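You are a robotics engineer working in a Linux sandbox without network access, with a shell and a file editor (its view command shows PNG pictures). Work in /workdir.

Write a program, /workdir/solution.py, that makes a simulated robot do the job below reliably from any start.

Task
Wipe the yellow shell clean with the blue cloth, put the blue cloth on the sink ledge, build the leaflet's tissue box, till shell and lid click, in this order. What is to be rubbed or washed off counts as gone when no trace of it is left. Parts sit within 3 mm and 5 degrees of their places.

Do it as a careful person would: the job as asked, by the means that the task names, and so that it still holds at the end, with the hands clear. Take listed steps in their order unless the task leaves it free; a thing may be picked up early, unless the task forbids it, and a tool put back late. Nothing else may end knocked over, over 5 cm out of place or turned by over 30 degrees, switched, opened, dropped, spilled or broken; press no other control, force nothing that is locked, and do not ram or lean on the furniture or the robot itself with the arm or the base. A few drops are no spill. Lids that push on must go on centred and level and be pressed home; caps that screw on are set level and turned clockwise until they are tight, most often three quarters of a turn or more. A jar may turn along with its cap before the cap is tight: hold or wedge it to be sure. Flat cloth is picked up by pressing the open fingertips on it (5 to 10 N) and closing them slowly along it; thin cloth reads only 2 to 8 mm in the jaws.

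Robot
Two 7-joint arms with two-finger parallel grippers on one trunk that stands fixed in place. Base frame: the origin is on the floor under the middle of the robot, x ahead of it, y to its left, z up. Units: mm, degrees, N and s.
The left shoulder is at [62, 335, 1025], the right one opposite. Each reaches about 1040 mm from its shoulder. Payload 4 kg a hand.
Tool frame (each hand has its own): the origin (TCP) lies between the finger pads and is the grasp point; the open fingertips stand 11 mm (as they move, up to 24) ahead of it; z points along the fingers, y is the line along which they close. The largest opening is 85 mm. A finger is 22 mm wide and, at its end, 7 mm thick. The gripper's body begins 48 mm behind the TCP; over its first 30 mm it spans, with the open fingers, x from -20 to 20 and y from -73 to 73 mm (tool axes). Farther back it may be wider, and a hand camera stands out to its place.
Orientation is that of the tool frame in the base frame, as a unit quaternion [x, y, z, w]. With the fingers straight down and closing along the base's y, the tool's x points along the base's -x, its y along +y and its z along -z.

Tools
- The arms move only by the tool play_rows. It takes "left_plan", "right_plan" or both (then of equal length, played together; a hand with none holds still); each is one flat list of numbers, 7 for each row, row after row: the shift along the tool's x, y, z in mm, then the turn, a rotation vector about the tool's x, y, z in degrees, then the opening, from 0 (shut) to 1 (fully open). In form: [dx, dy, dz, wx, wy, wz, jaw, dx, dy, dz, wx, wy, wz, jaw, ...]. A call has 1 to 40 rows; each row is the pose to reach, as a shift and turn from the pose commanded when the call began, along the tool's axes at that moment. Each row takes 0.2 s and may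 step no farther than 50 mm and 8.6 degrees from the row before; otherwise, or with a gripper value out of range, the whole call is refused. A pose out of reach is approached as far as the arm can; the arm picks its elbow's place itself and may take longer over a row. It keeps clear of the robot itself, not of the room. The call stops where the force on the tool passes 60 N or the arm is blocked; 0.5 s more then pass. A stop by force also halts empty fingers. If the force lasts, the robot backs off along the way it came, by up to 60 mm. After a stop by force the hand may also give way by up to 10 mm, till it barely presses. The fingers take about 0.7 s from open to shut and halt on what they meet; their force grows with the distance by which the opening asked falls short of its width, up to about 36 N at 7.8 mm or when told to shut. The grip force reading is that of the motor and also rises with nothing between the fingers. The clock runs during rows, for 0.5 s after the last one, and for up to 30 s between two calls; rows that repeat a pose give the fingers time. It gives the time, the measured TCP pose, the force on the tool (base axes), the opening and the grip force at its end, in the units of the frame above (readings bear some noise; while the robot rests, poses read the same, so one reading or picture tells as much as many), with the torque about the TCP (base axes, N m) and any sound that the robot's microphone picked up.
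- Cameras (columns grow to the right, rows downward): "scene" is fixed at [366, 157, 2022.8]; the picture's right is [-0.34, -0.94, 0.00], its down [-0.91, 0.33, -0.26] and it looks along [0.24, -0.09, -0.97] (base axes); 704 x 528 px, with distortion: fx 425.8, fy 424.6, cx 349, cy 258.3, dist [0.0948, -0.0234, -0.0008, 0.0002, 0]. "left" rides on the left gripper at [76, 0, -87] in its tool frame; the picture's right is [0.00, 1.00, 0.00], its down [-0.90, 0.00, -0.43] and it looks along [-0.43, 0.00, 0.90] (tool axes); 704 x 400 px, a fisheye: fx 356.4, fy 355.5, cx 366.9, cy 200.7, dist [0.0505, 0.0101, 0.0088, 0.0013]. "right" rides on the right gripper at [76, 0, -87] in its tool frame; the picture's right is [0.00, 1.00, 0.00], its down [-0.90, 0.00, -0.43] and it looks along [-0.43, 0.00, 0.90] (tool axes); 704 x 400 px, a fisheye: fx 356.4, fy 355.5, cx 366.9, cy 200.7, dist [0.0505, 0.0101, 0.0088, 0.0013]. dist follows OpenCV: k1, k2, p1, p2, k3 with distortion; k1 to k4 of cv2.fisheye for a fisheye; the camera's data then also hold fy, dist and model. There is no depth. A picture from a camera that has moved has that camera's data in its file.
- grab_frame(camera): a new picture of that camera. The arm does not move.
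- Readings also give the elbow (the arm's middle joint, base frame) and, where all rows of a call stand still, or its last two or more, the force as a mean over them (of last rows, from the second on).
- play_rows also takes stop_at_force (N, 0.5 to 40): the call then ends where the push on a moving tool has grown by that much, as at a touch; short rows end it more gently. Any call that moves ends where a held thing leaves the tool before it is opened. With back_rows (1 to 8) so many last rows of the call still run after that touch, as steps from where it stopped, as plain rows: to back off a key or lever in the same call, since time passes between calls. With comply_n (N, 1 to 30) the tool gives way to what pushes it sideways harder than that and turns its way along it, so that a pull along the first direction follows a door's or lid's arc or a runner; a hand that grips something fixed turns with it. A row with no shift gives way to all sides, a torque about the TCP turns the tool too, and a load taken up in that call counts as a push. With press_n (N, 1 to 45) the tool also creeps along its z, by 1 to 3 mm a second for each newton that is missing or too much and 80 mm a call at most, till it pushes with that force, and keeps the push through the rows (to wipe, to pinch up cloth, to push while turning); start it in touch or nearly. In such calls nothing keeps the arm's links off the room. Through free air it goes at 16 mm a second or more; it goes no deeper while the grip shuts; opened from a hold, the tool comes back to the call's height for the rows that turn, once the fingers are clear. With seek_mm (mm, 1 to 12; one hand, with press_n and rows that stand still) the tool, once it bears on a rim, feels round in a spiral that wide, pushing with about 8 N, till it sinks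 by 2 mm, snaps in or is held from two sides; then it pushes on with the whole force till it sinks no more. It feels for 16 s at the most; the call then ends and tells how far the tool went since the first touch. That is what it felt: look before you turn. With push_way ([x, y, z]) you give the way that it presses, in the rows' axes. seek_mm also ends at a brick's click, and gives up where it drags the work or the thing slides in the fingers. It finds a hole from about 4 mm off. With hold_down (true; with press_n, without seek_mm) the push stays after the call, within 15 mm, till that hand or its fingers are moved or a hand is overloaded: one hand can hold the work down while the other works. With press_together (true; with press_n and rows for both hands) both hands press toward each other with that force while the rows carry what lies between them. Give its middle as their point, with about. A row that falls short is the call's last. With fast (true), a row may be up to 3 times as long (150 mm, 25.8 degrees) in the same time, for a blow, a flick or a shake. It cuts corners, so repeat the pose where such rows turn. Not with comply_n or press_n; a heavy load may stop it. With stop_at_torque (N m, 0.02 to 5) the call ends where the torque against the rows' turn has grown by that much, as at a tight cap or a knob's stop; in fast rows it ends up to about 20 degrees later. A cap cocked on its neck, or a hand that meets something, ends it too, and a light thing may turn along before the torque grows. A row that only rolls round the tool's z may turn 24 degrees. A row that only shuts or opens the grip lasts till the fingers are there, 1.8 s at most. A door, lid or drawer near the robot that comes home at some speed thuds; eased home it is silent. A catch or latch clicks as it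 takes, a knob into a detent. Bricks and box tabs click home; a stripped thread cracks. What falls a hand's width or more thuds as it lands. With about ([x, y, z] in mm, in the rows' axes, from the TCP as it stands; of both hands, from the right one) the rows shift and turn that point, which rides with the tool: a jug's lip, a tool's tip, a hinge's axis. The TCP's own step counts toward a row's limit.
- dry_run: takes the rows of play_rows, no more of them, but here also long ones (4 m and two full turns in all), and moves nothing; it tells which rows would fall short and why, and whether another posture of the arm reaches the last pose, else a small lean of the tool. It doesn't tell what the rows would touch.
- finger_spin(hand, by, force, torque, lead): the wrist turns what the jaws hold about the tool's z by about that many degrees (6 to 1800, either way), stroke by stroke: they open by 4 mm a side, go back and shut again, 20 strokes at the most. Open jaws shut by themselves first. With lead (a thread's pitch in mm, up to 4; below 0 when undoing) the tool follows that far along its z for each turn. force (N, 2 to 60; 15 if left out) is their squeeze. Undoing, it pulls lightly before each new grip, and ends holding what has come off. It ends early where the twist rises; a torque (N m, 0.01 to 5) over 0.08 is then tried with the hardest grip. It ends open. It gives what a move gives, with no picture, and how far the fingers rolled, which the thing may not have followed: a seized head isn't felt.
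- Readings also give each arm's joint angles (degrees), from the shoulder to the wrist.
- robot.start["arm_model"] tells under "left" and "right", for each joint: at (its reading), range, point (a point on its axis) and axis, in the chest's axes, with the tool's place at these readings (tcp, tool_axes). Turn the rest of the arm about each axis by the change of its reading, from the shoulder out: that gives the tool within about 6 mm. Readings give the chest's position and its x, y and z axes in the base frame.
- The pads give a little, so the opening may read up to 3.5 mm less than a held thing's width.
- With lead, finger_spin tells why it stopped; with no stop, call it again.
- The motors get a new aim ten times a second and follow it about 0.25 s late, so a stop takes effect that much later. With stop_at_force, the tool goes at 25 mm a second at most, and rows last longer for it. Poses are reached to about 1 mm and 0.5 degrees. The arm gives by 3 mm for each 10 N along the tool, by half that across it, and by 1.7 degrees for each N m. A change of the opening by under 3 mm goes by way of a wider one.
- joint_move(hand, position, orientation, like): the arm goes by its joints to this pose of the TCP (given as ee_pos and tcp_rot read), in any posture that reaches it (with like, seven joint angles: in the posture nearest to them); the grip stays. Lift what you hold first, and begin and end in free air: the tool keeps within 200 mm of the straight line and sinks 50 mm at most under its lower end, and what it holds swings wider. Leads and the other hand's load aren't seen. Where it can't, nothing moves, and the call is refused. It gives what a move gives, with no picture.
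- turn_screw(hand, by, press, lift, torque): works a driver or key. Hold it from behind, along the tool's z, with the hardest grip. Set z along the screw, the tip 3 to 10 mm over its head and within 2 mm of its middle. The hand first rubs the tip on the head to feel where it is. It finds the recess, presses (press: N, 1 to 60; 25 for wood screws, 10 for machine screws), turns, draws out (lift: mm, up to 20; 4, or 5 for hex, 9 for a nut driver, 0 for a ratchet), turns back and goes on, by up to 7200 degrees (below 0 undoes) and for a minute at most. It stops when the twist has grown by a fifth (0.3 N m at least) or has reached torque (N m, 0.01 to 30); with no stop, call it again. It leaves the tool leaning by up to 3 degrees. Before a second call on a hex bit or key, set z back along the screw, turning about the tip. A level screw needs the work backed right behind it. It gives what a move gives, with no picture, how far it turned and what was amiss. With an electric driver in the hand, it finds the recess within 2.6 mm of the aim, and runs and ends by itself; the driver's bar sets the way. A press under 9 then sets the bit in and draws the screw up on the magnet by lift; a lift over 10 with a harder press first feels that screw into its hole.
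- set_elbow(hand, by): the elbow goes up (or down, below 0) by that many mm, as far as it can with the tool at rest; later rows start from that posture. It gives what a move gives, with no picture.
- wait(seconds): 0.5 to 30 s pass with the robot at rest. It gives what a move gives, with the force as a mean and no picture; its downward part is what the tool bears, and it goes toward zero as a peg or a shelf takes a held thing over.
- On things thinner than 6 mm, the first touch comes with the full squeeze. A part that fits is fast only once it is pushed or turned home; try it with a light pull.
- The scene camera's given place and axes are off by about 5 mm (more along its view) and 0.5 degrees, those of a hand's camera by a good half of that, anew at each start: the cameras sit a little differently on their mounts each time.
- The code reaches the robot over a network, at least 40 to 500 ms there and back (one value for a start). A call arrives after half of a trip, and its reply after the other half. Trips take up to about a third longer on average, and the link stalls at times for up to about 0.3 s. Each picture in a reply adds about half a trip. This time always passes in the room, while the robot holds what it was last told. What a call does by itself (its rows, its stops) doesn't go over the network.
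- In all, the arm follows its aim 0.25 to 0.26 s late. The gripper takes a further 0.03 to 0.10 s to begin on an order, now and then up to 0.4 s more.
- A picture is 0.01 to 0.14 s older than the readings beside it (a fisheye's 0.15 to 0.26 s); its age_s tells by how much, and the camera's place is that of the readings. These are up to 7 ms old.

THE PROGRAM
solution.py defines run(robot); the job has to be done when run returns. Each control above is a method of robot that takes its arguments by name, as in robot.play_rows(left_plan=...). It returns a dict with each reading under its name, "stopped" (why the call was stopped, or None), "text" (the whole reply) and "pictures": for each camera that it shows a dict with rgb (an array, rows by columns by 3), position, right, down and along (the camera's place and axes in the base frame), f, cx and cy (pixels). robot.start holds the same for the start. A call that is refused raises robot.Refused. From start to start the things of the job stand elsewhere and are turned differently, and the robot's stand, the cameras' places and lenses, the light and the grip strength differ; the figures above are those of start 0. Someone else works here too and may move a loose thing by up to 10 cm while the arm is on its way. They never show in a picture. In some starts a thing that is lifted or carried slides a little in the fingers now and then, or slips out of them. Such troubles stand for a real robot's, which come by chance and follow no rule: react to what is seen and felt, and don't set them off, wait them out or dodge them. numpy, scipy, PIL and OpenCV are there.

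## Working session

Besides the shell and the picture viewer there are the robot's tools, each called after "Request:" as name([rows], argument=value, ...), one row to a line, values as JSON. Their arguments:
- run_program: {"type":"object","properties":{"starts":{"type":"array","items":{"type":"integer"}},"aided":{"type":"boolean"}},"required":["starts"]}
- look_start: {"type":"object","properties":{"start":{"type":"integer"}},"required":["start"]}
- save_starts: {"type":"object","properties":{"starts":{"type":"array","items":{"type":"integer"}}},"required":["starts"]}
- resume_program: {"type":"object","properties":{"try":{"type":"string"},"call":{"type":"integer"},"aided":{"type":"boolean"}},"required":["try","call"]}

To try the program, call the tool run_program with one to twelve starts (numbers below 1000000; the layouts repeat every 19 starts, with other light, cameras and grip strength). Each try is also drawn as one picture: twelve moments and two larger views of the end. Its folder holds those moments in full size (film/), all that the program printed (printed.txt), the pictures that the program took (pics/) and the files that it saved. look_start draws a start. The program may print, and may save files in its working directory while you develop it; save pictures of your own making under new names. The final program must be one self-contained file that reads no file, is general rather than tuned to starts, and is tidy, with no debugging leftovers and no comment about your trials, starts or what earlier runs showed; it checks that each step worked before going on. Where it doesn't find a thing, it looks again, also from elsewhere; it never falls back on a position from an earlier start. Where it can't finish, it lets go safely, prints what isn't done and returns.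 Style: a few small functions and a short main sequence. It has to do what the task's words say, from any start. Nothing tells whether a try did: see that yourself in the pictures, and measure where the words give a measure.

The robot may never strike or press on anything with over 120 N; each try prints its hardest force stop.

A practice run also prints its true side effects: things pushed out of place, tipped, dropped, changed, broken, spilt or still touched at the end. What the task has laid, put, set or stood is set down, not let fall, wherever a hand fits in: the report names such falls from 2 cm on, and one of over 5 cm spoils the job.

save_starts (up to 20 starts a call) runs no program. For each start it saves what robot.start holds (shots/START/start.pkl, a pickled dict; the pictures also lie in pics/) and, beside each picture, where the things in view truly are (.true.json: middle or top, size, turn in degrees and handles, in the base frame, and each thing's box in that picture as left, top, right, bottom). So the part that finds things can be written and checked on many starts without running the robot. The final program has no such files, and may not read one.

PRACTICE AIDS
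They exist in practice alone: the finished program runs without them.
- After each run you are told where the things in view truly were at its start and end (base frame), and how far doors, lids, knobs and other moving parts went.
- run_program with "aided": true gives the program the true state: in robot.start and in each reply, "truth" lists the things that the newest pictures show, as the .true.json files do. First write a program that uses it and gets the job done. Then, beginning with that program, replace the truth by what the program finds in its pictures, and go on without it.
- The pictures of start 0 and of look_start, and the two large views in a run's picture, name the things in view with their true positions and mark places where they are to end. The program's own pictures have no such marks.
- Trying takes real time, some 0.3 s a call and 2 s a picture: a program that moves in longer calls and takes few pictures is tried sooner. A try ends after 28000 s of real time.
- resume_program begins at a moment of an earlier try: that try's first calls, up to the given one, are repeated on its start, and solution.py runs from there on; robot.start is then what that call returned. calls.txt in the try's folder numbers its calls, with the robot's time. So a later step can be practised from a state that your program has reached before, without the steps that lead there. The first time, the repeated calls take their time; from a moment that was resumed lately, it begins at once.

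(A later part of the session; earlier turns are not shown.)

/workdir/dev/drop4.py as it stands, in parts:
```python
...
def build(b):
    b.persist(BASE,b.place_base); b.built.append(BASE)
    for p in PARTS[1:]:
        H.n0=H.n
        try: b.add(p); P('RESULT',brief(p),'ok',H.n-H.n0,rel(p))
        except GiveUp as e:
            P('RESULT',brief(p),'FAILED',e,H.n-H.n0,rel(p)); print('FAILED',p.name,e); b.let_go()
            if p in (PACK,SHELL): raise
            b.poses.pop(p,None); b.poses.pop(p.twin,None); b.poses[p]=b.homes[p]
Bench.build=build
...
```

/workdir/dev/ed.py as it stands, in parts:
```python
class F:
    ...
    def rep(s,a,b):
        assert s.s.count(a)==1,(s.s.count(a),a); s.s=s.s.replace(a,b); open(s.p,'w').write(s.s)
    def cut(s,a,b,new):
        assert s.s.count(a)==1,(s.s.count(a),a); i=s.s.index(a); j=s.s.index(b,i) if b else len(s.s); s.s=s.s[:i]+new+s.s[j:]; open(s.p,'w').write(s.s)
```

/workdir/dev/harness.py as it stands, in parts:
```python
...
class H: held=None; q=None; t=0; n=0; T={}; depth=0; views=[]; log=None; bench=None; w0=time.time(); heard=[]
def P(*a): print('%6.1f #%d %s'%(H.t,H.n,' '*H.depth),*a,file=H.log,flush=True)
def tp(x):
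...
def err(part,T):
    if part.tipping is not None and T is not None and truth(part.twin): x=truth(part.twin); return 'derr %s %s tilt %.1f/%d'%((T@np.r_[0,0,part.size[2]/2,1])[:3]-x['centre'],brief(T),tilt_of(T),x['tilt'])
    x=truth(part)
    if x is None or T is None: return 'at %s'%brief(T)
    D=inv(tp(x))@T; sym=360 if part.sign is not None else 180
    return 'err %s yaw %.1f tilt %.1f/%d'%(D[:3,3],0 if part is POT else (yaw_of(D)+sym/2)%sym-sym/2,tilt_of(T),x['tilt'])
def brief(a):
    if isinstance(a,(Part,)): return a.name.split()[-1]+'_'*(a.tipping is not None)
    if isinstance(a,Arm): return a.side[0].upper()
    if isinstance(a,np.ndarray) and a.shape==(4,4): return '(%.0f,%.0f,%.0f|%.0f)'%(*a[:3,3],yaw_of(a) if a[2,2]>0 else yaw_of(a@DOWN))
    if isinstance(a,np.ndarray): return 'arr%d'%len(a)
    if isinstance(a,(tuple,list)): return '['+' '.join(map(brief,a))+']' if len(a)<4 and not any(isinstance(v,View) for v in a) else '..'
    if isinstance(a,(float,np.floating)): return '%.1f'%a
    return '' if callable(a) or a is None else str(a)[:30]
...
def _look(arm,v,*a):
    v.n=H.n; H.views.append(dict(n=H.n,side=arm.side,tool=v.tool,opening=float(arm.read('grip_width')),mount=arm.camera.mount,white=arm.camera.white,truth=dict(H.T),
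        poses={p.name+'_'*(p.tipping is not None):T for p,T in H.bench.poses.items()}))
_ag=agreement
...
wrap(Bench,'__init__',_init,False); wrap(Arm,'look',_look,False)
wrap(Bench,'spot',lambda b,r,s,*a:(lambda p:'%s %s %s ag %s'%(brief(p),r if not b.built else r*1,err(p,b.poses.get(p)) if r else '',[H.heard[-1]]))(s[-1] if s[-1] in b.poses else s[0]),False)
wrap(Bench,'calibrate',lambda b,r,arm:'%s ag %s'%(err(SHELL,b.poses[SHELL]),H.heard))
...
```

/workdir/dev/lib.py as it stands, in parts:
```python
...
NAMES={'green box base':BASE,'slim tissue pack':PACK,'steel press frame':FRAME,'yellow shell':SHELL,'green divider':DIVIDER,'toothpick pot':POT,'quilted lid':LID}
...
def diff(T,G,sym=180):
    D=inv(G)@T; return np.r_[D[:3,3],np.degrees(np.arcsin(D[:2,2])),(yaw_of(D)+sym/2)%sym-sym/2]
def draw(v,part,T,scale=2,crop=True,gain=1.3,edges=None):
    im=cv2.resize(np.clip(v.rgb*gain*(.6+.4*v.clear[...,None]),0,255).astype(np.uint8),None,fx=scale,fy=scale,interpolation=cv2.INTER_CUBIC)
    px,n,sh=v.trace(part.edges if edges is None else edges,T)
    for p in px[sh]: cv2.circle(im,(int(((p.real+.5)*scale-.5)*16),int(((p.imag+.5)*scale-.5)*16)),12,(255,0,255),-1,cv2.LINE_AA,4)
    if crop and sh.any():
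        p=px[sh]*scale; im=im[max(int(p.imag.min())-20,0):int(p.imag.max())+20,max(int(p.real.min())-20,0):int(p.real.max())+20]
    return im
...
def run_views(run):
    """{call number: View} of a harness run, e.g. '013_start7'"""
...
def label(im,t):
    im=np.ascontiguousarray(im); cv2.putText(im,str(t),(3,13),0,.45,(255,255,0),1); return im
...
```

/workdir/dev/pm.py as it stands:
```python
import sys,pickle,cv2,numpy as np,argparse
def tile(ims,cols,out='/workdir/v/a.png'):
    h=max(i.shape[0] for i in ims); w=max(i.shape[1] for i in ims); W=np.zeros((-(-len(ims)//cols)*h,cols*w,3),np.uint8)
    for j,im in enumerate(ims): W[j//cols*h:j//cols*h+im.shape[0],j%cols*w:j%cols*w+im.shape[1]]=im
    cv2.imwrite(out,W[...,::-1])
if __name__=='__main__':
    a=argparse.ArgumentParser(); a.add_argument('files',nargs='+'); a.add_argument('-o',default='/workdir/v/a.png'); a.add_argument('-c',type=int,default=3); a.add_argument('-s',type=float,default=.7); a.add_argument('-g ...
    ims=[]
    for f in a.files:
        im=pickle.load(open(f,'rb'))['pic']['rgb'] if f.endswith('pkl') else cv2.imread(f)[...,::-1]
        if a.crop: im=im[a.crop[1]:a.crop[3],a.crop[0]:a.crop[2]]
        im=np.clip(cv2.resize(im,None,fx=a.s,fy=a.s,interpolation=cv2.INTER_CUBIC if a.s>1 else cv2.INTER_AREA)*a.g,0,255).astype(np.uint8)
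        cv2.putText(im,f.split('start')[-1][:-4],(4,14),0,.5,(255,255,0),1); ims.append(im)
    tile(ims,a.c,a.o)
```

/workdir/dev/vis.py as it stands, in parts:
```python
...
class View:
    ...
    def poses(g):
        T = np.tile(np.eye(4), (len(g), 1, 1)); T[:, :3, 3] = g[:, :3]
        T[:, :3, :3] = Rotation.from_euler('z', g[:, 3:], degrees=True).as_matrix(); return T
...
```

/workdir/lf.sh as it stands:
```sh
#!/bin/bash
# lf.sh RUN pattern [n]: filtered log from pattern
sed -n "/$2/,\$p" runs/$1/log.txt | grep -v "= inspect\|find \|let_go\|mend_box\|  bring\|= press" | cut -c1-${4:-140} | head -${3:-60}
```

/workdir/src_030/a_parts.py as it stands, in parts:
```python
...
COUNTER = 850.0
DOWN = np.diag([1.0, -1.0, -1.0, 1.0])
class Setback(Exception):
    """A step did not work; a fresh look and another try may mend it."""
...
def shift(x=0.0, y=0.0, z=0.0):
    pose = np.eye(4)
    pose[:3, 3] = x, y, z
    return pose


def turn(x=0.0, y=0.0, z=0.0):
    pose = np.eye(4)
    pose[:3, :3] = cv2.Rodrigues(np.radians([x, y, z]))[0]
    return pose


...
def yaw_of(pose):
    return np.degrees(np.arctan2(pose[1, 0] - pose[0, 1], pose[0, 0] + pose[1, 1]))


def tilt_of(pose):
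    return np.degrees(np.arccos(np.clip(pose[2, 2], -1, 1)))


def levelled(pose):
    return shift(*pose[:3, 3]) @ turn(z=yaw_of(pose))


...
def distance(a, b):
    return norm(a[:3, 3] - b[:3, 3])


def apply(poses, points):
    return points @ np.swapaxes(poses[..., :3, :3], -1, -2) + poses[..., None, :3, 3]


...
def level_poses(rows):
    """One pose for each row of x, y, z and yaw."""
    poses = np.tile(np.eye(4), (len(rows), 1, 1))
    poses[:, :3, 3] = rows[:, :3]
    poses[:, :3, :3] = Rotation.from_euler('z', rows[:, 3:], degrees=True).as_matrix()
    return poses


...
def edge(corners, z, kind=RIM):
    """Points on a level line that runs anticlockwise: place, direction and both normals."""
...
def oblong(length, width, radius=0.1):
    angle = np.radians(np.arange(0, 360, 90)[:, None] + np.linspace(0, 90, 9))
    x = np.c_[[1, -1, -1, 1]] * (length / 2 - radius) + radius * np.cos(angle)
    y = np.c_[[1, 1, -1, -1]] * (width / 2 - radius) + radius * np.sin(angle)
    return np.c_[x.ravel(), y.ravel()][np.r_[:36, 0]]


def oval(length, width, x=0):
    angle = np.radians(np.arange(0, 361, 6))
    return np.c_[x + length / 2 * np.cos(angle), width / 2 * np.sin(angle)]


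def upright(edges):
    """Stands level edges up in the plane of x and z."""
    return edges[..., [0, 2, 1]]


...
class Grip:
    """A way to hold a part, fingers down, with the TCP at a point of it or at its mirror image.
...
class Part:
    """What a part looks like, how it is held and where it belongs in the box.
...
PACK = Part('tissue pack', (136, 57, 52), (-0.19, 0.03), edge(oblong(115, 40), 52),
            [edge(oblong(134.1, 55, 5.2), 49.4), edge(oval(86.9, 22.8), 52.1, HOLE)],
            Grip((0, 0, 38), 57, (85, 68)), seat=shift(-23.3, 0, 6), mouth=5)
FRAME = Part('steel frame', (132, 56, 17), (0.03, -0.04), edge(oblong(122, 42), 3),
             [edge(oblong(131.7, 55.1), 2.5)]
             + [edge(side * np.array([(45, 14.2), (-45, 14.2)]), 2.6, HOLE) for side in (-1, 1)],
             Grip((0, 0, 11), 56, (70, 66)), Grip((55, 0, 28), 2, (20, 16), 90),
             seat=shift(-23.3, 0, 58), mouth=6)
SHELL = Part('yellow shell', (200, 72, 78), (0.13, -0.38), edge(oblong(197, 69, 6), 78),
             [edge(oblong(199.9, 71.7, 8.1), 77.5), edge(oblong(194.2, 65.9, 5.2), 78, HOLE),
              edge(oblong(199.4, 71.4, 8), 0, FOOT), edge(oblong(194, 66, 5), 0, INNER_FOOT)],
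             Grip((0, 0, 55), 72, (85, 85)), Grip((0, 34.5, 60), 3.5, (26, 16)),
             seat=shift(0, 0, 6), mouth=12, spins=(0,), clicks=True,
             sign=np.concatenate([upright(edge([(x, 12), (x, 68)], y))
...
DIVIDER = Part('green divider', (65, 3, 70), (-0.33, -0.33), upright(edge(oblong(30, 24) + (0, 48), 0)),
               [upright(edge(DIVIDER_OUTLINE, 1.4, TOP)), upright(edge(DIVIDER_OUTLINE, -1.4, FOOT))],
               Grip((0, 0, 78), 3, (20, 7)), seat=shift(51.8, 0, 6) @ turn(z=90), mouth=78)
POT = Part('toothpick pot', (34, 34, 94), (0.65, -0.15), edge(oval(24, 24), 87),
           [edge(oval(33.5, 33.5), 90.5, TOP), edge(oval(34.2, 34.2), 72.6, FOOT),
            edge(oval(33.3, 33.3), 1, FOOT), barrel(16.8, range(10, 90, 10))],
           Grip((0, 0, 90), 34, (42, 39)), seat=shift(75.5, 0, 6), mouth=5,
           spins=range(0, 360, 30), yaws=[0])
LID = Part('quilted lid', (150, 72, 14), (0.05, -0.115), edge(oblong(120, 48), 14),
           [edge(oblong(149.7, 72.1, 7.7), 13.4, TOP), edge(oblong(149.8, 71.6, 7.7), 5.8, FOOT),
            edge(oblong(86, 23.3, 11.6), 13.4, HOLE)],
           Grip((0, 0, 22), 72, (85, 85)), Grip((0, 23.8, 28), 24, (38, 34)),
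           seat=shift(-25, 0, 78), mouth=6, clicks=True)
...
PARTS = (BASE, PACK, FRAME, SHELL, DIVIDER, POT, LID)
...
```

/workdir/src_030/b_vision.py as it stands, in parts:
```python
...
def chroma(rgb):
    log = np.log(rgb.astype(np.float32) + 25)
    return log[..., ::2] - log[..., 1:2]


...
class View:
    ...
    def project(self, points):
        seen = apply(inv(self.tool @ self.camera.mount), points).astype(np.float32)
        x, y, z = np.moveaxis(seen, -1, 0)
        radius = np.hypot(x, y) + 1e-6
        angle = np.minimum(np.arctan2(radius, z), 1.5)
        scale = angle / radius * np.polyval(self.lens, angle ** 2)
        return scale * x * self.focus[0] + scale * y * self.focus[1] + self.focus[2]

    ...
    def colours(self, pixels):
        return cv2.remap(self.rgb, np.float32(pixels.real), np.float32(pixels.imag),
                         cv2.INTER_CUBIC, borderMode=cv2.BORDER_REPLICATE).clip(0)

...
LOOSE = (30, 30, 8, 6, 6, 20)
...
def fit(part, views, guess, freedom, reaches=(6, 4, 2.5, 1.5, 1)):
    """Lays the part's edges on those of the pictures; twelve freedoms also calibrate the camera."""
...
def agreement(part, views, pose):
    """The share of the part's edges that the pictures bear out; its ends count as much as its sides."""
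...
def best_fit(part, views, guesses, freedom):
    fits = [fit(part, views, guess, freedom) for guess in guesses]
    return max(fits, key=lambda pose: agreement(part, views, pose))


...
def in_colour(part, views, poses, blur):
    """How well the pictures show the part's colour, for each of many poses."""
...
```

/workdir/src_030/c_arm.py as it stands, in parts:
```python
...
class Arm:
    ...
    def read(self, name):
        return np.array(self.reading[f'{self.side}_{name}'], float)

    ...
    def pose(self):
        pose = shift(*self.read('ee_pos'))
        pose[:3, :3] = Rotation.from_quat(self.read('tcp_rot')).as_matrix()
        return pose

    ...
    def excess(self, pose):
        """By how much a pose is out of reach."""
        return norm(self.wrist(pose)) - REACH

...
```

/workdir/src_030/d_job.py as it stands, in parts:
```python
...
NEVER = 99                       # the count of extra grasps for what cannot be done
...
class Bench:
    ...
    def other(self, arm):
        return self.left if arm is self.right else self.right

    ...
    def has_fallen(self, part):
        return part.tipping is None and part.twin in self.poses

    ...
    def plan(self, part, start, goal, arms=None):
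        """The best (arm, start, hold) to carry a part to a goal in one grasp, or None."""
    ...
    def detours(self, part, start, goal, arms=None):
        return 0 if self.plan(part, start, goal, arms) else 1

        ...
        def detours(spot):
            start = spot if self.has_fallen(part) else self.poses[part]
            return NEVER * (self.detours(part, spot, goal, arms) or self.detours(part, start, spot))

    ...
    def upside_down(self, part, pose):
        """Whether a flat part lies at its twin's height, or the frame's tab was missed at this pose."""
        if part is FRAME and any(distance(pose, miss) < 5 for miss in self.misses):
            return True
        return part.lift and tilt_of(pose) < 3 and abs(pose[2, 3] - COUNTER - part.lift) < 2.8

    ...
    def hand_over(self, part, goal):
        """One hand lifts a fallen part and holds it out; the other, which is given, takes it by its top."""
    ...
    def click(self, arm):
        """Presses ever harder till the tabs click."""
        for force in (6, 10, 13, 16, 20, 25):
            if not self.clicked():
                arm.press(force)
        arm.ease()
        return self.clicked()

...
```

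```bash
cd /workdir; cat dev/sv.py; cat dev/lib.py; cd dev; python3 sv.py 030_start11 352 353 385 386 -s 1 -c 2 2>&1 | tail -3; ls ../runs/030_start11/pics | tail -60 | tr '\n' ' '
```

```text
"""sv.py run n1 n2 ... [-s scale] [-c cols]: montage of the views at or just before those calls"""
from lib import *
import argparse
a=argparse.ArgumentParser(); a.add_argument('items',nargs='+'); a.add_argument('-s',type=float,default=.5); a.add_argument('-c',type=int,default=3); a.add_argument('-p'); a=a.parse_args(); ims=[]
for it in a.items:
    if 'start' in it: V=run_views(it); continue
    lo,hi=map(int,it.split('-')) if '-' in it else [max(n for n in V if n<=int(it))]*2
    ims+=[small(V[n],a.s) for n in V if lo<=n<=hi]
tile(ims,a.c)
import pickle,os,glob,sys,time
exec(compile(open('/workdir/src/a_parts.py').read()+open('/workdir/src/b_vision.py').read(),'ab','exec'))
from pm import tile
np.set_printoptions(suppress=True,linewidth=200)
NAMES={'green box base':BASE,'slim tissue pack':PACK,'steel press frame':FRAME,'yellow shell':SHELL,'green divider':DIVIDER,'toothpick pot':POT,'quilted lid':LID}
SHORT={p.name.split()[-1]:p for p in PARTS}
def true_pose(x):
    p=NAMES[x['name']]; return shift(*x['centre'][:2],x['centre'][2]-p.size[2]/2 if x['tilt']>0 else x['foot_top_z'][0])@turn(z=x['yaw']+90*(p is DIVIDER))
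def diff(T,G,sym=180):
    D=inv(G)@T; return np.r_[D[:3,3],np.degrees(np.arcsin(D[:2,2])),(yaw_of(D)+sym/2)%sym-sym/2]
def draw(v,part,T,scale=2,crop=True,gain=1.3,edges=None):
    im=cv2.resize(np.clip(v.rgb*gain*(.6+.4*v.clear[...,None]),0,255).astype(np.uint8),None,fx=scale,fy=scale,interpolation=cv2.INTER_CUBIC)
    px,n,sh=v.trace(part.edges if edges is None else edges,T)
    for p in px[sh]: cv2.circle(im,(int(((p.real+.5)*scale-.5)*16),int(((p.imag+.5)*scale-.5)*16)),12,(255,0,255),-1,cv2.LINE_AA,4)
    if crop and sh.any():
        p=px[sh]*scale; im=im[max(int(p.imag.min())-20,0):int(p.imag.max())+20,max(int(p.real.min())-20,0):int(p.real.max())+20]
    return im
S10=[0,1,3,6,8,9,12,13,15,16]; NOM=shift(76,0,-87)@turn(y=-25.5)@turn(z=90); M10=pickle.load(open('/workdir/dev/mounts.pkl','rb')); _C={}
def raw10(s,n): return pickle.load(open(f'/workdir/runs/010_start{s}/{n}.pkl','rb'))
def view10(s,n):
    d=raw10(s,n); c=d['cam']; r=d['read']
    T=shift(*r[c+'_ee_pos']); T[:3,:3]=Rotation.from_quat(r[c+'_tcp_rot']).as_matrix()
    if (s,c) not in _C:
        C=_C[s,c]=Camera(d['pic'],T); C.mount=NOM@nudge(M10[s,c]); C.white=np.median(chroma(raw10(s,'sv_'+c)['pic']['rgb'][:230]),(0,1))
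    v=View(d['pic'],_C[s,c],T,r[c+'_grip_width']); v.things={x['name']:x for x in d['truth']}
    v.truth={NAMES[x['name']]:true_pose(x) for x in d['truth'] if x['name'] in NAMES}
    return v
import json
BYNAME={p.name:p for p in PARTS}; BYNAME.update({p.name+'_':p.twin for p in (POT,DIVIDER,FRAME,LID)})
def run_views(run):
    """{call number: View} of a harness run, e.g. '013_start7'"""
    out={}; D='/workdir/runs/'+run; M=pickle.load(open(D+'/views.pkl','rb')); F=sorted(f for f in glob.glob(D+'/pics/*.png') if not os.path.basename(f).startswith('000') and 'scene' not in f)
    F.sort(key=lambda f:int(os.path.basename(f).split('_')[0]))
    assert len(F)==len(M),(len(F),len(M))
    class Lazy(dict):
        def __getitem__(s,n):
            m,f=dict.__getitem__(s,n); pic=json.load(open(f[:-3]+'json')); pic['rgb']=cv2.imread(f)[...,::-1]
            C=Camera(pic,m['tool']); C.given=C.mount; C.mount=m['mount']; C.white=m['white']; v=View(pic,C,m['tool'],m['opening']); v.n=n; v.side=m['side']; v.raw=pic['rgb']
            v.things=m['truth']; v.truth={NAMES[k]:true_pose(x) for k,x in m['truth'].items() if k in NAMES}; v.poses={BYNAME[k]:T for k,T in m['poses'].items()}; return v
    return Lazy({m['n']:(m,f) for m,f in zip(M,F)})
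def label(im,t):
    im=np.ascontiguousarray(im); cv2.putText(im,str(t),(3,13),0,.45,(255,255,0),1); return im
def small(v,s=.5,g=1.2): return label(np.clip(cv2.resize(v.raw,None,fx=s,fy=s,interpolation=cv2.INTER_AREA)*g,0,255).astype(np.uint8),'%d%s'%(v.n,v.side[0]))
484_left.json 484_left.png 491_left.json 491_left.png 497_left.json 497_left.png 506_left.json 506_left.png 515_left.json 515_left.png 527_left.json 527_left.png 533_left.json 533_left.png 536_left.json 536_left.png 545_right.json 545_right.png 548_right.json 548_right.png 553_left.json 553_left.png 556_left.json 556_left.png 559_left.json 559_left.png 562_left.json 562_left.png 565_left.json 565_left.png 568_left.json 568_left.png 571_left.json 571_left.png 574_left.json 574_left.png 595_left.json 595_left.png 612_left.json 612_left.png 623_left.json 623_left.png 642_left.json 642_left.png 650_left.json 650_left.png 668_left.json 668_left.png 673_left.json 673_left.png 684_left.json 684_left.png 689_left.json 689_left.png 699_left.json 699_left.png 706_left.json 706_left.png 709_left.json 709_left.png 
```

```bash
cd /workdir/dev; python3 sv.py 030_start11 322-327 336-354 -s 0.75 -c 3 2>&1 | tail -3; grep -n "locate shell\|spot shell" ../runs/030_start11/log.txt | head -4
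```

```text
2:  36.1 #18   = spot shell True err [1.1 0.3 2.1] yaw 179.5 tilt 0.0/0 ag [0.75]
61: 347.5 #212    = spot shell 1 err [-0.2  0.7  0.5] yaw -0.5 tilt 0.0/0 ag [0.83]
87: 507.4 #313    = locate shell err [-0.6 -0.7  0.4] yaw -0.4 tilt 0.0/0 ag [0.83, 0.76]
98: 545.8 #340    = spot shell 1 err [-0.2  0.7  0.7] yaw -0.5 tilt 0.0/180 ag [0.76]
```

View /workdir/v/a.png

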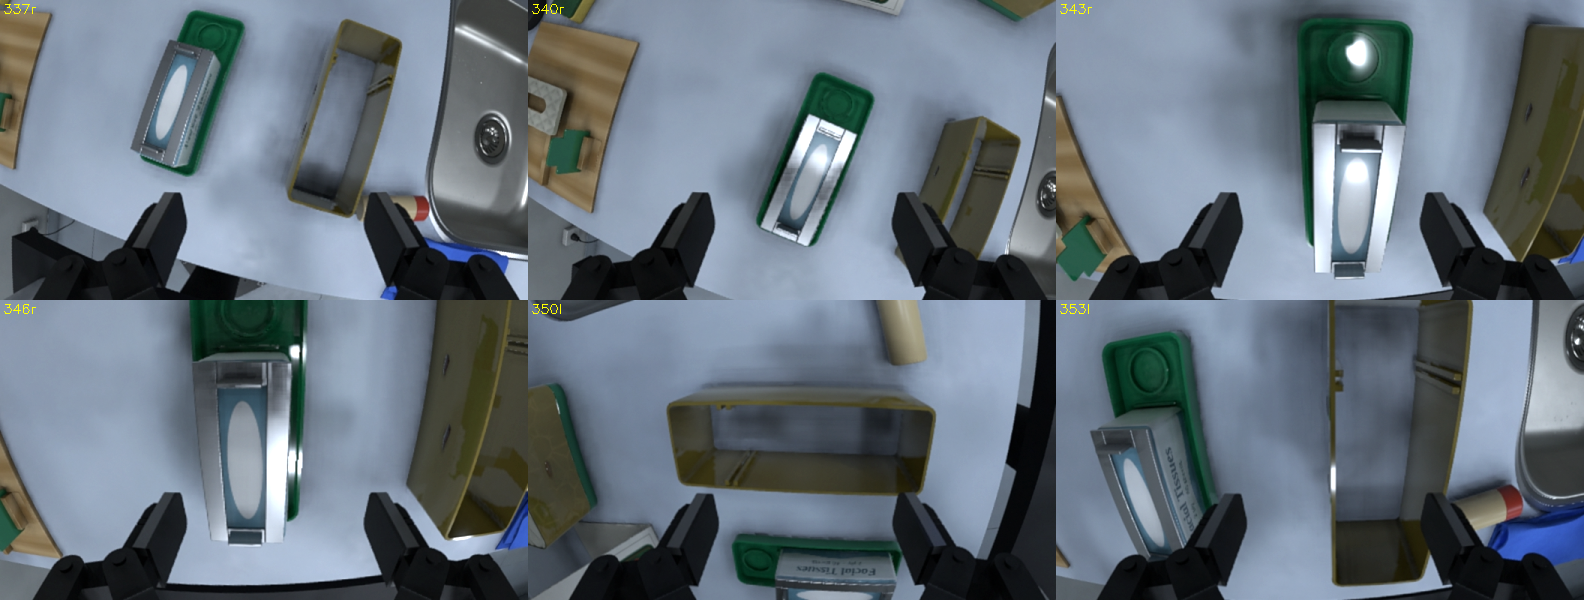

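```bash
cd /workdir/dev; cat > t1.py <<'E'
from lib import *
V=run_views('030_start11'); print([n for n in V if 300<n<390])
ims=[]
for n in (310,313,350,353,383,386):
    n=max(k for k in V if k<=n); v=V[n]
    T=v.poses[SHELL]
    x=v.things['yellow shell']; print(n,x['centre'],x['yaw'],x['tilt'])
    c=v.project(apply(T,np.array([(x_,y,z) for x_ in (30,75) for y in (-40,40) for z in (0,78)])))
    im=np.clip(v.raw.astype(float)*2,0,255).astype(np.uint8)
    x0,x1,y0,y1=int(max(c.real.min()-10,0)),int(c.real.max()+10),int(max(c.imag.min()-10,0)),int(c.imag.max()+10)
    im=im[y0:y1,x0:x1]; s=min(500/im.shape[1],400/im.shape[0]); ims.append(label(cv2.resize(im,None,fx=s,fy=s,interpolation=cv2.INTER_CUBIC),n))
tile(ims,3)
E
python3 t1.py
```

```text
[304, 307, 310, 313, 337, 340, 343, 346, 350, 353, 369, 377, 380, 383, 386]
310 [445.0, -183.0, 889.0] 74.0 0
313 [445.0, -183.0, 889.0] 74.0 0
350 [569.0, -152.0, 889.0] -3.0 180
353 [569.0, -152.0, 889.0] -3.0 180
383 [473.0, 189.0, 889.0] 0.0 180
386 [473.0, 189.0, 889.0] 0.0 180
```

View /workdir/v/a.png

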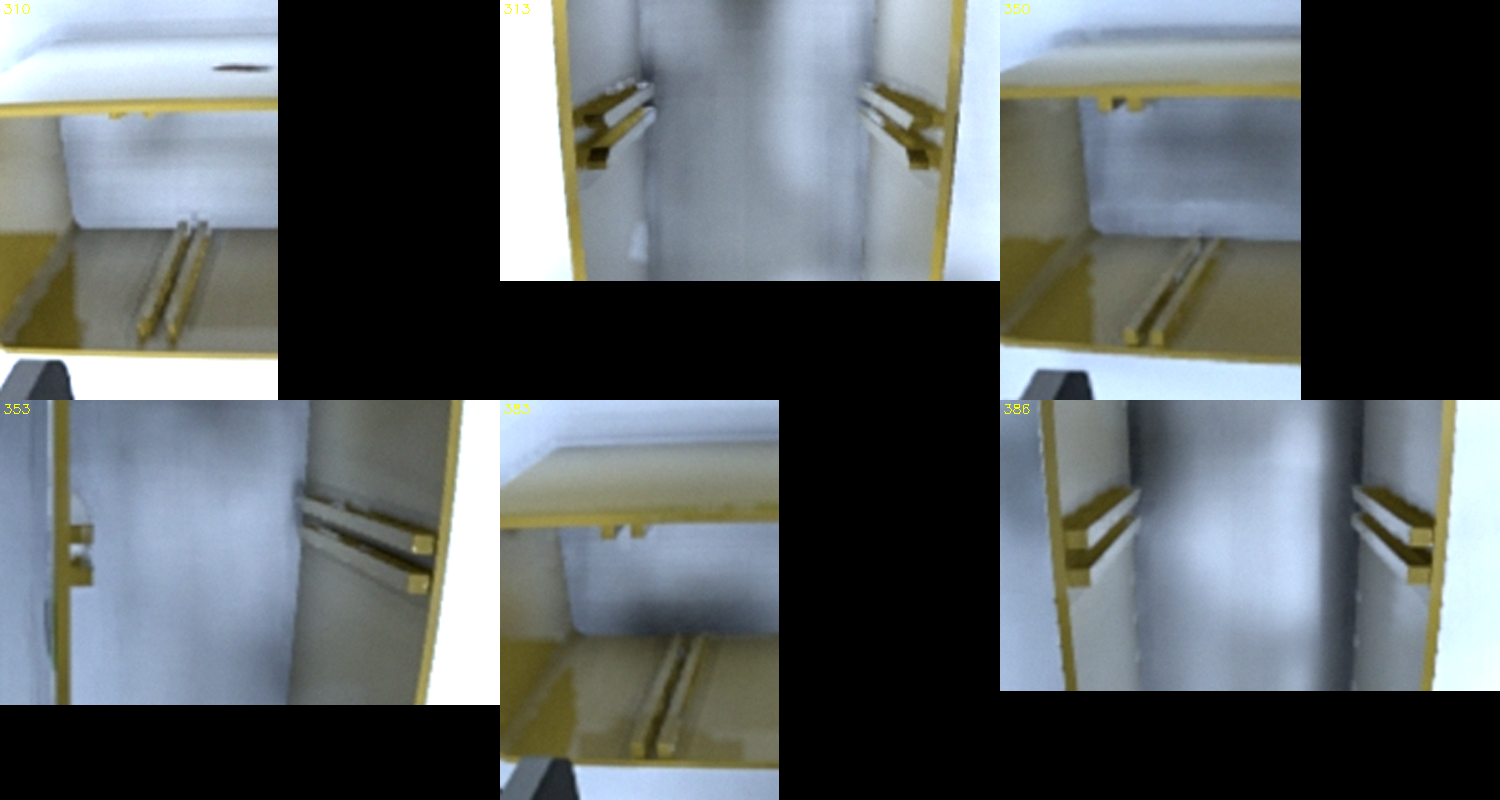

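```bash
cd /workdir; ./lf.sh 030_start2 "DROP pack" 16 130; ./lf.sh 030_start13 "DROP pack" 10 130; grep -c "= press 25" runs/02[1-9]_start*/log.txt runs/030*/log.txt | grep -v ":0"; cd dev; python3 sv.py 030_start2 158 161 173 030_start13 118 121 134 030_start114 365 368 030_start123 453 456 030_start122 323 030_start120 290 -s 0.7 -c 3
```

```text
 301.2 #149   DROP pack at 36 (542,16,985|17)
 303.6 #150      ~SLID pack [ -24.7 -126.4  113.6] tilt 174 tcp (539,16,1005|17) w 85.2
 305.3 #152   LANDED pack [498.0, 138.0, 880.0] tilt 174 true off seat [ 53.4 106.2  -2. ] yaw -17 tilt 174
 305.3 #152   !! Setback insert it slipped out of the fingers w [85.2, 85.4]
 317.1 #159    = spot shell 1 err [ 0.2  0.3 -0.3] yaw 0.2 tilt 0.0/0 ag [0.9]
 326.0 #165    = spot pot 1 err [0.4 0.5 0.8] yaw 0.0 tilt 0.0/0 ag [0.32]
 346.5 #172    = spot pack 1 err [-0.1 -3.9 -0.1] yaw 0.1 tilt 6.4/174 ag [0.68]
 346.5 #172  fit_in pack 2
 367.0 #184    = locate pack err [-0.9 -3.4  1.3] yaw 0.3 tilt 6.3/174 ag [0.69, 0.65]
 391.8 #200    = grasp L w 56.6 lean 7
 397.4 #204    = check_hold err [-0.6 -0.1  0.7] yaw 0.2 tilt 0.3/180 ag 0.51
 404.5 #208    = feel touch (506,19,895|30) short 4.1 F [-0.1 -0.6 -1. ]
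 404.5 #208    = insert true off seat [-0.  -0.4  0. ] yaw 0 tilt 180
 415.1 #217    = seated False ag 0.61 true off seat [-0.  -0.4  0. ] yaw 0 tilt 180
 415.1 #217   !! Setback fit_in it is not in its place w [84.9, 85.4]
 423.9 #223    = spot pack 0  ag [0.45]
 212.3 #109   DROP pack at 83 (724,174,939|-81)
 214.5 #110      ~SLID pack [ -8.9 -74.1  69.8] tilt 90 tcp (723,177,959|-81) w 85.3
 216.0 #112   LANDED pack [798.0, 191.0, 878.0] tilt 90 true off seat [  86.3 -116.    -4. ] yaw 24 tilt 90
 216.0 #112   !! Setback insert it slipped out of the fingers w [85.3, 85.3]
 224.7 #118    = spot pack 1 err [-0.6 15.3  6.8] yaw -0.3 tilt 18.2/90 ag [0.64]
 224.7 #118  fit_in pack 1
 246.9 #130   !! Setback locate it is not where it was w [85.3, 85.3]
 255.6 #136    = spot shell 1 err [-0.6 -0.2  0.1] yaw 0.3 tilt 0.0/0 ag [0.87]
 269.9 #143    = spot pot 1 err [-0.8  1.   1.2] yaw 0.0 tilt 0.0/0 ag [0.31]
 290.4 #150    = spot pack 1 err [-1.9 12.9  3.4] yaw -1.6 tilt 18.1/90 ag [0.56]
runs/027_start11/log.txt:62
runs/030_start11/log.txt:5
runs/030_start117/log.txt:5
```

View /workdir/v/a.png

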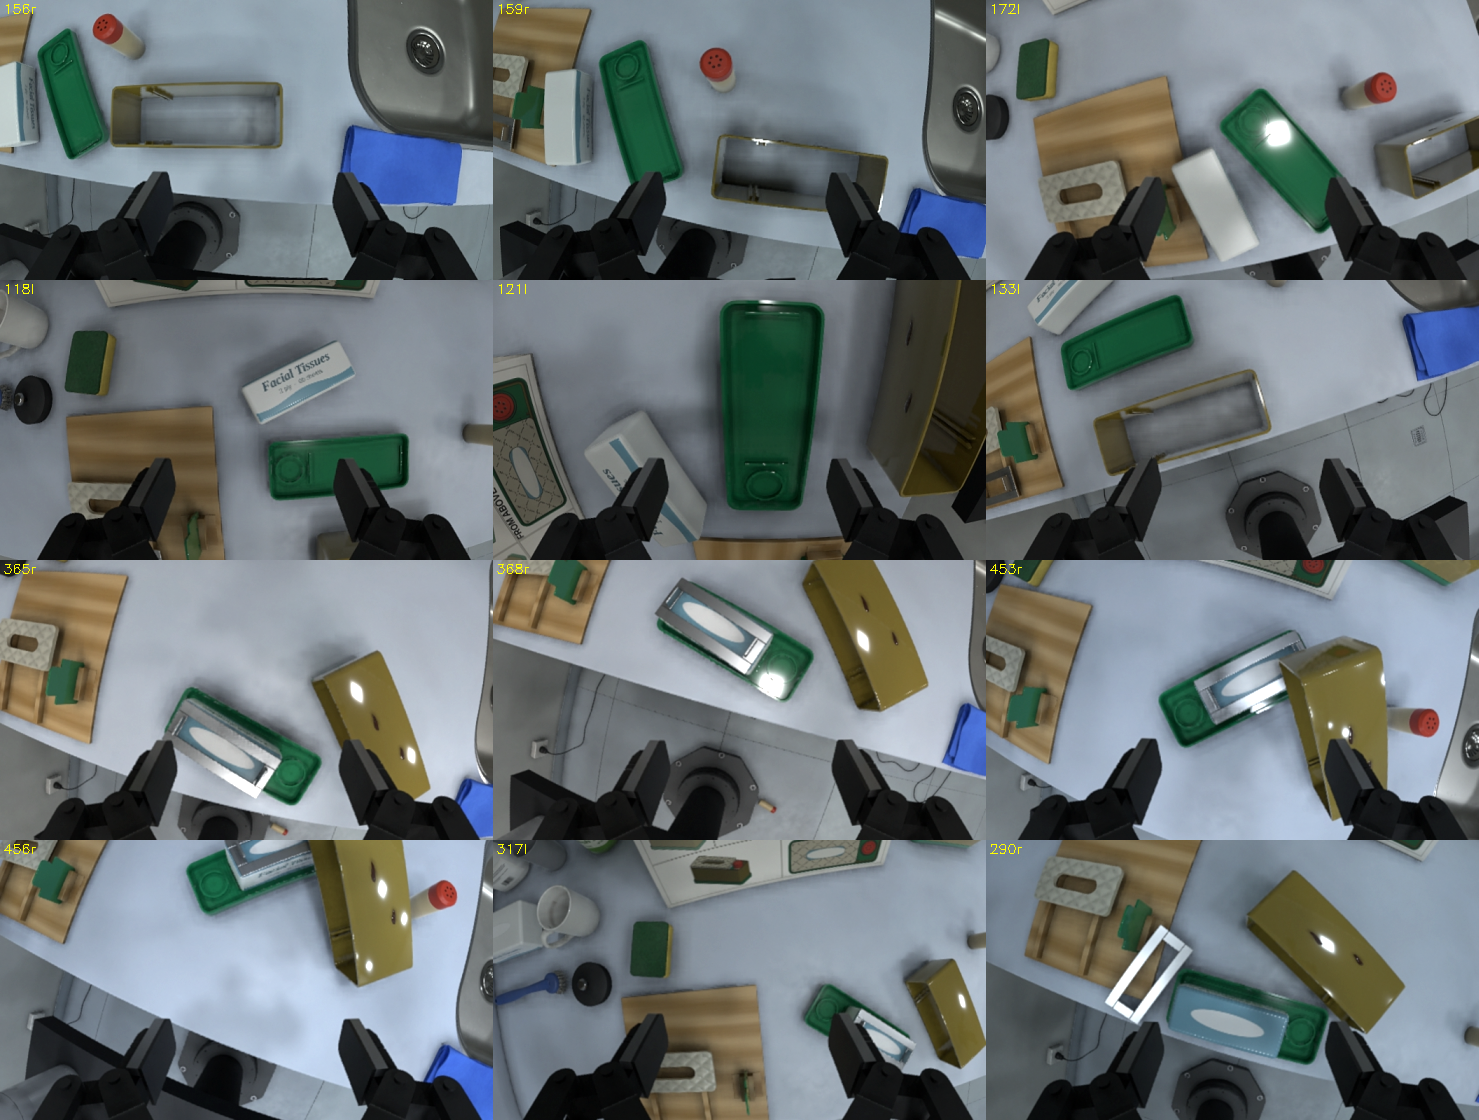

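```bash
cd /workdir/dev; cat ed.py; cat > e31.py <<'E'
from ed import F
a=F('a')
a.rep("""        self.twin = self.tipping = self.lift = None
""","""        self.twins, self.tipping, self.lift = [], np.eye(4), None
""")
a.cut("    def fallen(self, colour, edges, grip):","DIVIDER_OUTLINE = ",'''    def add_twin(self, tipping, *description, **traits):
        """Makes a twin: the same thing lying some other way, in which it has the pose tipping."""
        twin = Part(self.name, *description, **traits)
        twin.tipping = tipping
        self.twins.append(twin)
        return twin

    def fallen(self, colour, patch, edges, grip, **traits):
        """Makes the twin that lies on its side, with its top toward +x."""
        width, depth, height = self.size
        tipping = shift(-height / 2, 0, depth / 2) @ turn(y=90) @ turn(z=90)
        tip = lambda e: e @ tipping[:3, :3].T + np.outer([1, 0, 0, 0], tipping[:3, 3])
        return self.add_twin(tipping, (height, width, depth), colour, tip(patch), [tip(e) for e in edges],
                             grip, **traits)

    def overturned(self, colour, edges, grip, pinch=None, lift=None):
        """Makes the twin that lies upside down; with lift, it looks the same, but that much higher."""
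        rise = np.outer([1, 0, 0, 0], [0, 0, lift or 0])
        self.add_twin(shift(z=self.size[2]) @ turn(x=180), self.size, colour, self.patch + rise,
                      [edges + rise], grip, pinch).lift = lift


''')
a.cut("FALLEN_POT = POT.fallen","PARTS = (BASE",'''FALLEN_POT = POT.fallen(POT.colour, POT.patch, [POT.edges], Grip((-12, 0, 27), 34, (56, 48)),
                        spins=(0,), yaws=range(0, 360, 9))
FALLEN_DIVIDER = DIVIDER.fallen(BASE.colour, DIVIDER.patch, [DIVIDER.edges, upright(edge(DIVIDER_FOOT, 0))],
                                Grip((-7, 0, 15), 65, (76, 74)), spins=(0,), yaws=range(0, 360, 9))
PACK.fallen(WHITE, upright(edge(oblong(115, 36) + (0, 26), 28.5)),
            [upright(edge(oblong(134.1, 50, 5.2) + (0, 26), 25.9))], Grip((0, 48, 43), 52, (76, 64), 90))
SHELL.fallen(SHELL.colour, upright(edge(oblong(170, 56) + (0, 39), 36)),
             [upright(edge(oblong(195.5, 78) + (0, 39), 35.3))], Grip((0, 48, 66), 78, (85, 85), 90))
PACK.overturned(WHITE, PACK_OUTLINE, Grip((48, 0, 38), 57, (85, 68)))
SHELL.overturned(SHELL.colour, SHELL.edges, Grip((48, 0, 55), 72, (85, 85)), SHELL.pinch, 0)
FRAME.overturned(FRAME.colour, FRAME.edges, Grip((40, 0, 29), 56, (70, 66)),
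                 Grip((0, 21, 34), 13.5, (26, 22)), 14.5)
LID.overturned(LID.colour, LID.edges, Grip((40, 0, 17), 72, (85, 85)), Grip((0, 23.8, 24), 24, (38, 34)), -5.8)
''')
a.rep("""BASE = Part('green base'""","""DIVIDER_FOOT = [(-32.4, 14), (-32.4, 0), (32.4, 0), (32.4, 14)]
PACK_OUTLINE = edge(oblong(134.1, 55, 5.2), 49.4)
WHITE = (0.03, -0.05)
BASE = Part('green base'""")
a.rep("[edge(oblong(134.1, 55, 5.2), 49.4), edge(oval(86.9","[PACK_OUTLINE, edge(oval(86.9")
E
python3 e31.py; sed -i 's/BYNAME.update({p.name+._.:p.twin for p in (POT,DIVIDER,FRAME,LID)})/BYNAME.update({p.name+"_"*(i+1):t for p in PARTS for i,t in enumerate(p.twins)})/' lib.py; grep -n BYNAME lib.py | head -2
cat > t2.py <<'E'
from lib import *
from scipy.optimize import minimize
def tr(v,name,shape):
    x=v.things[name]; return shift(*x['centre'][:2],x['centre'][2]-shape.size[2]/2)@turn(z=x['yaw']+(90 if shape.size[0]<shape.size[1] else 0))
ims=[]
for run,ns,name,shape in (('030_start2',(169,172,181,184,214,217),'slim tissue pack',PACK.twins[1]),('030_start13',(115,118,127,130),'slim tissue pack',PACK.twins[0]),
    ('030_start114',(362,365,368),'yellow shell',SHELL.twins[0]),('030_start120',(287,290),'yellow shell',SHELL.twins[0])):
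    V=run_views(run)
    for n in ns:
        n=max(k for k in V if k<=n); v=V[n]; T=tr(v,name,shape); P=fit(shape,[v],T,LOOSE)
        px=v.project(apply(P,shape.patch[:,0])); c=chroma(v.colours(px[None]))[0]-v.camera.white
        print(run,n,'ag %.2f %.2f'%(agreement(shape,[v],T),agreement(shape,[v],P)),diff(P,T).round(1),np.median(c,0).round(2),'col',in_colour(shape,[v],P[None],2).round(2),in_colour(NAMES[name],[v],P[None],2).round(2))
        ims.append(cv2.resize(draw(v,shape,P,1,False),None,fx=.55,fy=.55,interpolation=cv2.INTER_AREA))
tile(ims,4)
E
python3 t2.py
```

```text
class F:
    def __init__(s,n): s.p='/workdir/src/'+{'a':'a_parts','b':'b_vision','c':'c_arm','d':'d_job'}.get(n,n)+'.py'; s.s=open(s.p).read()
    def rep(s,a,b):
        assert s.s.count(a)==1,(s.s.count(a),a); s.s=s.s.replace(a,b); open(s.p,'w').write(s.s)
    def cut(s,a,b,new):
        assert s.s.count(a)==1,(s.s.count(a),a); i=s.s.index(a); j=s.s.index(b,i) if b else len(s.s); s.s=s.s[:i]+new+s.s[j:]; open(s.p,'w').write(s.s)
29:BYNAME={p.name:p for p in PARTS}; BYNAME.update({p.name+"_"*(i+1):t for p in PARTS for i,t in enumerate(p.twins)})
39:            v.things=m['truth']; v.truth={NAMES[k]:true_pose(x) for k,x in m['truth'].items() if k in NAMES}; v.poses={BYNAME[k]:T for k,T in m['poses'].items()}; return v
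030_start2 169 ag 0.69 0.86 [ 0.8 -0.3  3.4  1.6  5.1 -0.3] [ 0.03 -0.06] col [0.74] [0.03]
030_start2 172 ag 0.50 0.89 [-1.3 -1.3  1.7  1.3  3.8 -0.1] [ 0.02 -0.06] col [0.86] [0.03]
030_start2 181 ag 0.63 0.93 [-1.  -3.5  0.9  1.3  6.3  0. ] [ 0.02 -0.06] col [0.84] [0.03]
030_start2 184 ag 0.50 0.92 [-1.4 -2.5  2.1  1.2  5.1  0. ] [ 0.02 -0.06] col [0.85] [0.03]
030_start2 214 ag 0.64 0.84 [-0.1  0.2  0.9 -0.6 -0.  -0.1] [ 0.03 -0.06] col [0.86] [0.03]
030_start2 217 ag 0.54 0.82 [-0.6 -0.   2.1  1.4  1.2  0. ] [ 0.03 -0.06] col [0.86] [0.03]
030_start13 115 ag 0.42 0.92 [  8.3   0.   -0.4 -10.    1.2   0.5] [ 0.01 -0.05] col [0.53] [0.1]
030_start13 118 ag 0.25 0.91 [-3.5  2.7 -3.7  5.7 -2.9 -0.2] [-0.   -0.04] col [0.51] [0.1]
030_start13 127 ag 0.60 0.88 [-4.4  0.5  0.3  6.7 -0.8  0.1] [ 0.01 -0.04] col [0.52] [0.1]
030_start13 130 ag 0.57 0.85 [ 2.9  0.2 -0.2 -1.4  0.6 -0. ] [-0.06 -0.02] col [0.5] [0.1]
030_start114 362 ag 0.86 0.94 [-0.1 -0.7 -0.6  0.1  0.   0.4] [ 0.14 -0.54] col [0.56] [0.2]
030_start114 365 ag 0.25 0.87 [ 0.2  1.8  0.6 -0.9 -0.2  0.5] [ 0.14 -0.5 ] col [0.56] [0.12]
030_start114 368 ag 0.76 0.91 [-1.  -0.4  1.4 -0.1 -0.2  0.5] [ 0.15 -0.56] col [0.41] [0.22]
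030_start120 287 ag 0.25 0.91 [-0.1 -2.   0.3 -0.3 -0.1 -0.2] [ 0.15 -0.56] col [0.5] [0.24]
030_start120 290 ag 0.94 0.95 [ 0.   0.6  0.2 -0.3 -0.4 -0. ] [ 0.14 -0.54] col [0.53] [0.2]
```

```bash
cd /workdir/dev; cat > e32.py <<'E'
from ed import F
a=F('a'); a.rep("WHITE = (0.03, -0.05)","WHITE = (0.02, -0.055)")
a.rep("SHELL.fallen(SHELL.colour, upright","SHELL.fallen((0.15, -0.53), upright")
b=F('b')
b.rep("""    slants = (-18, 0, 18) if part is FALLEN_DIVIDER else (0,)
    guesses = [pose @ turn(y=slant) for pose in level_poses(rows) for slant in slants]
    return best_fit(part, views, guesses, LOOSE)
""","""    slants = [(0, 0)]
    if part is FALLEN_DIVIDER or part.name == SHELL.name:
        slants += [(0, -18), (0, 18), (-18, 0), (18, 0)]
    guesses = [pose @ turn(*slant) for pose in level_poses(rows) for slant in slants]
    return best_fit(part, views, guesses, LOOSE)


def right_face(part, views, pose):
    \"\"\"Whether the pack shows the colour that it should, since its outline is much the same all round.\"\"\"
    return part.name != PACK.name or in_colour(part, views, pose[None], 2)[0] > 0.25
""")
d=F('d')
d.rep("self.poses, self.homes, self.built, self.misses = {}, {}, [], []","self.poses, self.homes, self.built = {}, {}, []\n        self.doubts = {}      # where a part lay when a try hinted that it is upside down")
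d.rep("""    def has_fallen(self, part):
        return part.tipping is None and part.twin in self.poses
""","""    def fallen(self, part):
        \"\"\"The twin as which a part lies, or None if it is upright.\"\"\"
        return next((twin for twin in part.twins if twin in self.poses), None)
""")
d.rep("""            if shape is not FALLEN_DIVIDER or shown > 0.6:
""","""            if (shape is not FALLEN_DIVIDER or shown > 0.6) and right_face(shape, views, pose):
""")
d.rep("""        self.poses.pop(part.twin, None)
        self.poses[part] = levelled(pose)
""","""        self.poses.pop(self.fallen(part), None)
        self.poses[part] = levelled(pose) @ turn(z=yaw_of(shape.tipping))
""")
d.rep("shapes = [part, part.twin] if part in (DIVIDER, POT) else [part]","shapes = [part, *(twin for twin in part.twins if twin.lift is None)]")
d.rep("""            raise Setback('it is not where it was')
        if part is POT:
""","""            raise Setback('it is not where it was')
        if not right_face(part, views, pose):
            raise Setback('it shows another face')
        if part is POT:
""")
d.rep("""            self.misses = [pose] if grip is FRAME.pinch and arm.read('grip_width') < 1 else []
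            raise Setback('the grasp missed')
        self.misses = []
""","""            if grip is FRAME.pinch and arm.read('grip_width') < 1:
                self.doubts[part] = pose
            raise Setback('the grasp missed')
""")
d.rep("""            start = spot if self.has_fallen(part) else self.poses[part]
            return NEVER * (self.detours(part, spot, goal, arms) or self.detours(part, start, spot))
""","""            start = spot if self.fallen(part) else self.poses[part]
            return NEVER * (self.detours(part, spot, goal, arms) or self.detours(part, start, spot)
                            or self.detours(part, spot, spot))
""")
d.cut("    def upside_down(self, part, pose):","            plan = not fallen and",'''    def upside_down(self, part, pose):
        """Whether a part lies at its overturned twin's height, or where a try has hinted at that."""
        if distance(pose, self.doubts.pop(part, DOWN)) < 8:
            return True
        lift = part.twins and part.twins[-1].lift
        return lift and tilt_of(pose) < 3 and abs(pose[2, 3] - COUNTER - lift) < 2.8

    def fetch(self, part, goal, arms=None):
        """Picks a part up for a goal, by way of another place if need be; gives the arm."""
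        into_box = goal[2, 3] > COUNTER + 3 and part in PARTS
        for _ in range(6):
            start, fallen = self.poses[part], self.fallen(part)
            if fallen and (part in (DIVIDER, POT) or not into_box) and self.plan(part, goal, goal):
                return self.hand_over(part, goal)
''')
d.rep("""            if goal[2, 3] > COUNTER + 3 and part.tipping is None:
""","""            if into_box:
""")
d.rep("""                self.poses[part.twin] = pose @ shift(z=-part.lift)
""","""                self.poses[part.twins[-1]] = pose @ shift(z=-part.twins[-1].lift)
""")
d.cut("        fallen = part.twin\n","        giver = self.other(taker)","""        fallen = self.fallen(part)
        givers = sorted(self.arms, key=lambda arm: arm.excess(self.poses[fallen] @ DOWN))
        first, second = (self.plan(part, goal, goal, [self.other(giver)]) for giver in givers)
        taker, _, hold = first or second
""")
d.rep("""        pose = max((giver.pose @ giver.held @ fallen.tipping @ turn(z=spin) for spin in part.spins),
""","""        pose = max((giver.pose @ giver.held @ fallen.tipping @ turn(z=s) for s in (*part.spins, 180)),
""")
d.rep("""                if not part.clicks or self.click(arm):
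                    return
            arm.rise(max(part.mouth + 6 - gap, 8), 5)
""","""                if not part.clicks or self.click(arm):
                    return
                self.doubts[part] = self.poses[part]
                arm.rise(part.mouth + 6, 5)
                raise Setback('it does not click')
            arm.rise(max(part.mouth + 6 - gap, 8), 5)
""")
E
python3 e32.py; cd ..; sed -i "s/p.name+'_'\*(p.tipping is not None)/tname(p)/; s/a.name.split()\[-1\]+'_'\*(a.tipping is not None)/tname(a).split()[-1]/; s/if part.tipping is not None and T is not None and truth(part.twin): x=truth(part.twin)/if part not in PARTS and T is not None and truth(up(part)): x=truth(up(part))/" dev/harness.py
sed -i "s/^def P(\*a)/def up(p): return next(q for q in PARTS if q.name==p.name)\ndef tname(p): return p.name+('' if p in PARTS else '_'*(1+up(p).twins.index(p)))\ndef P(*a)/" dev/harness.py
sed -i "s/(s\[-1\] if s\[-1\] in b.poses else s\[0\])/(b.fallen(s[0]) or s[0])/" dev/harness.py; sed -i "s/b.poses.pop(p.twin,None)/b.poses.pop(b.fallen(p),None)/" dev/drop4.py; grep -n "twin\|tipping" dev/harness.py dev/drop4.py src/d_job.py | cut -c1-170; ./mk.sh
```

```text
dev/harness.py:9:def tname(p): return p.name+('' if p in PARTS else '_'*(1+up(p).twins.index(p)))
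src/d_job.py:77:        """The twin as which a part lies, or None if it is upright."""
src/d_job.py:78:        return next((twin for twin in part.twins if twin in self.poses), None)
src/d_job.py:207:        self.poses[part] = levelled(pose) @ turn(z=yaw_of(shape.tipping))
src/d_job.py:217:        shapes = [part, *(twin for twin in part.twins if twin.lift is None)]
src/d_job.py:416:        """Whether a part lies at its overturned twin's height, or where a try has hinted at that."""
src/d_job.py:419:        lift = part.twins and part.twins[-1].lift
src/d_job.py:440:                self.poses[part.twins[-1]] = pose @ shift(z=-part.twins[-1].lift)
src/d_job.py:454:        lean = tilt_of(fallen.tipping) / 2
src/d_job.py:460:        pose = max((giver.pose @ giver.held @ fallen.tipping @ turn(z=s) for s in (*part.spins, 180)),
```

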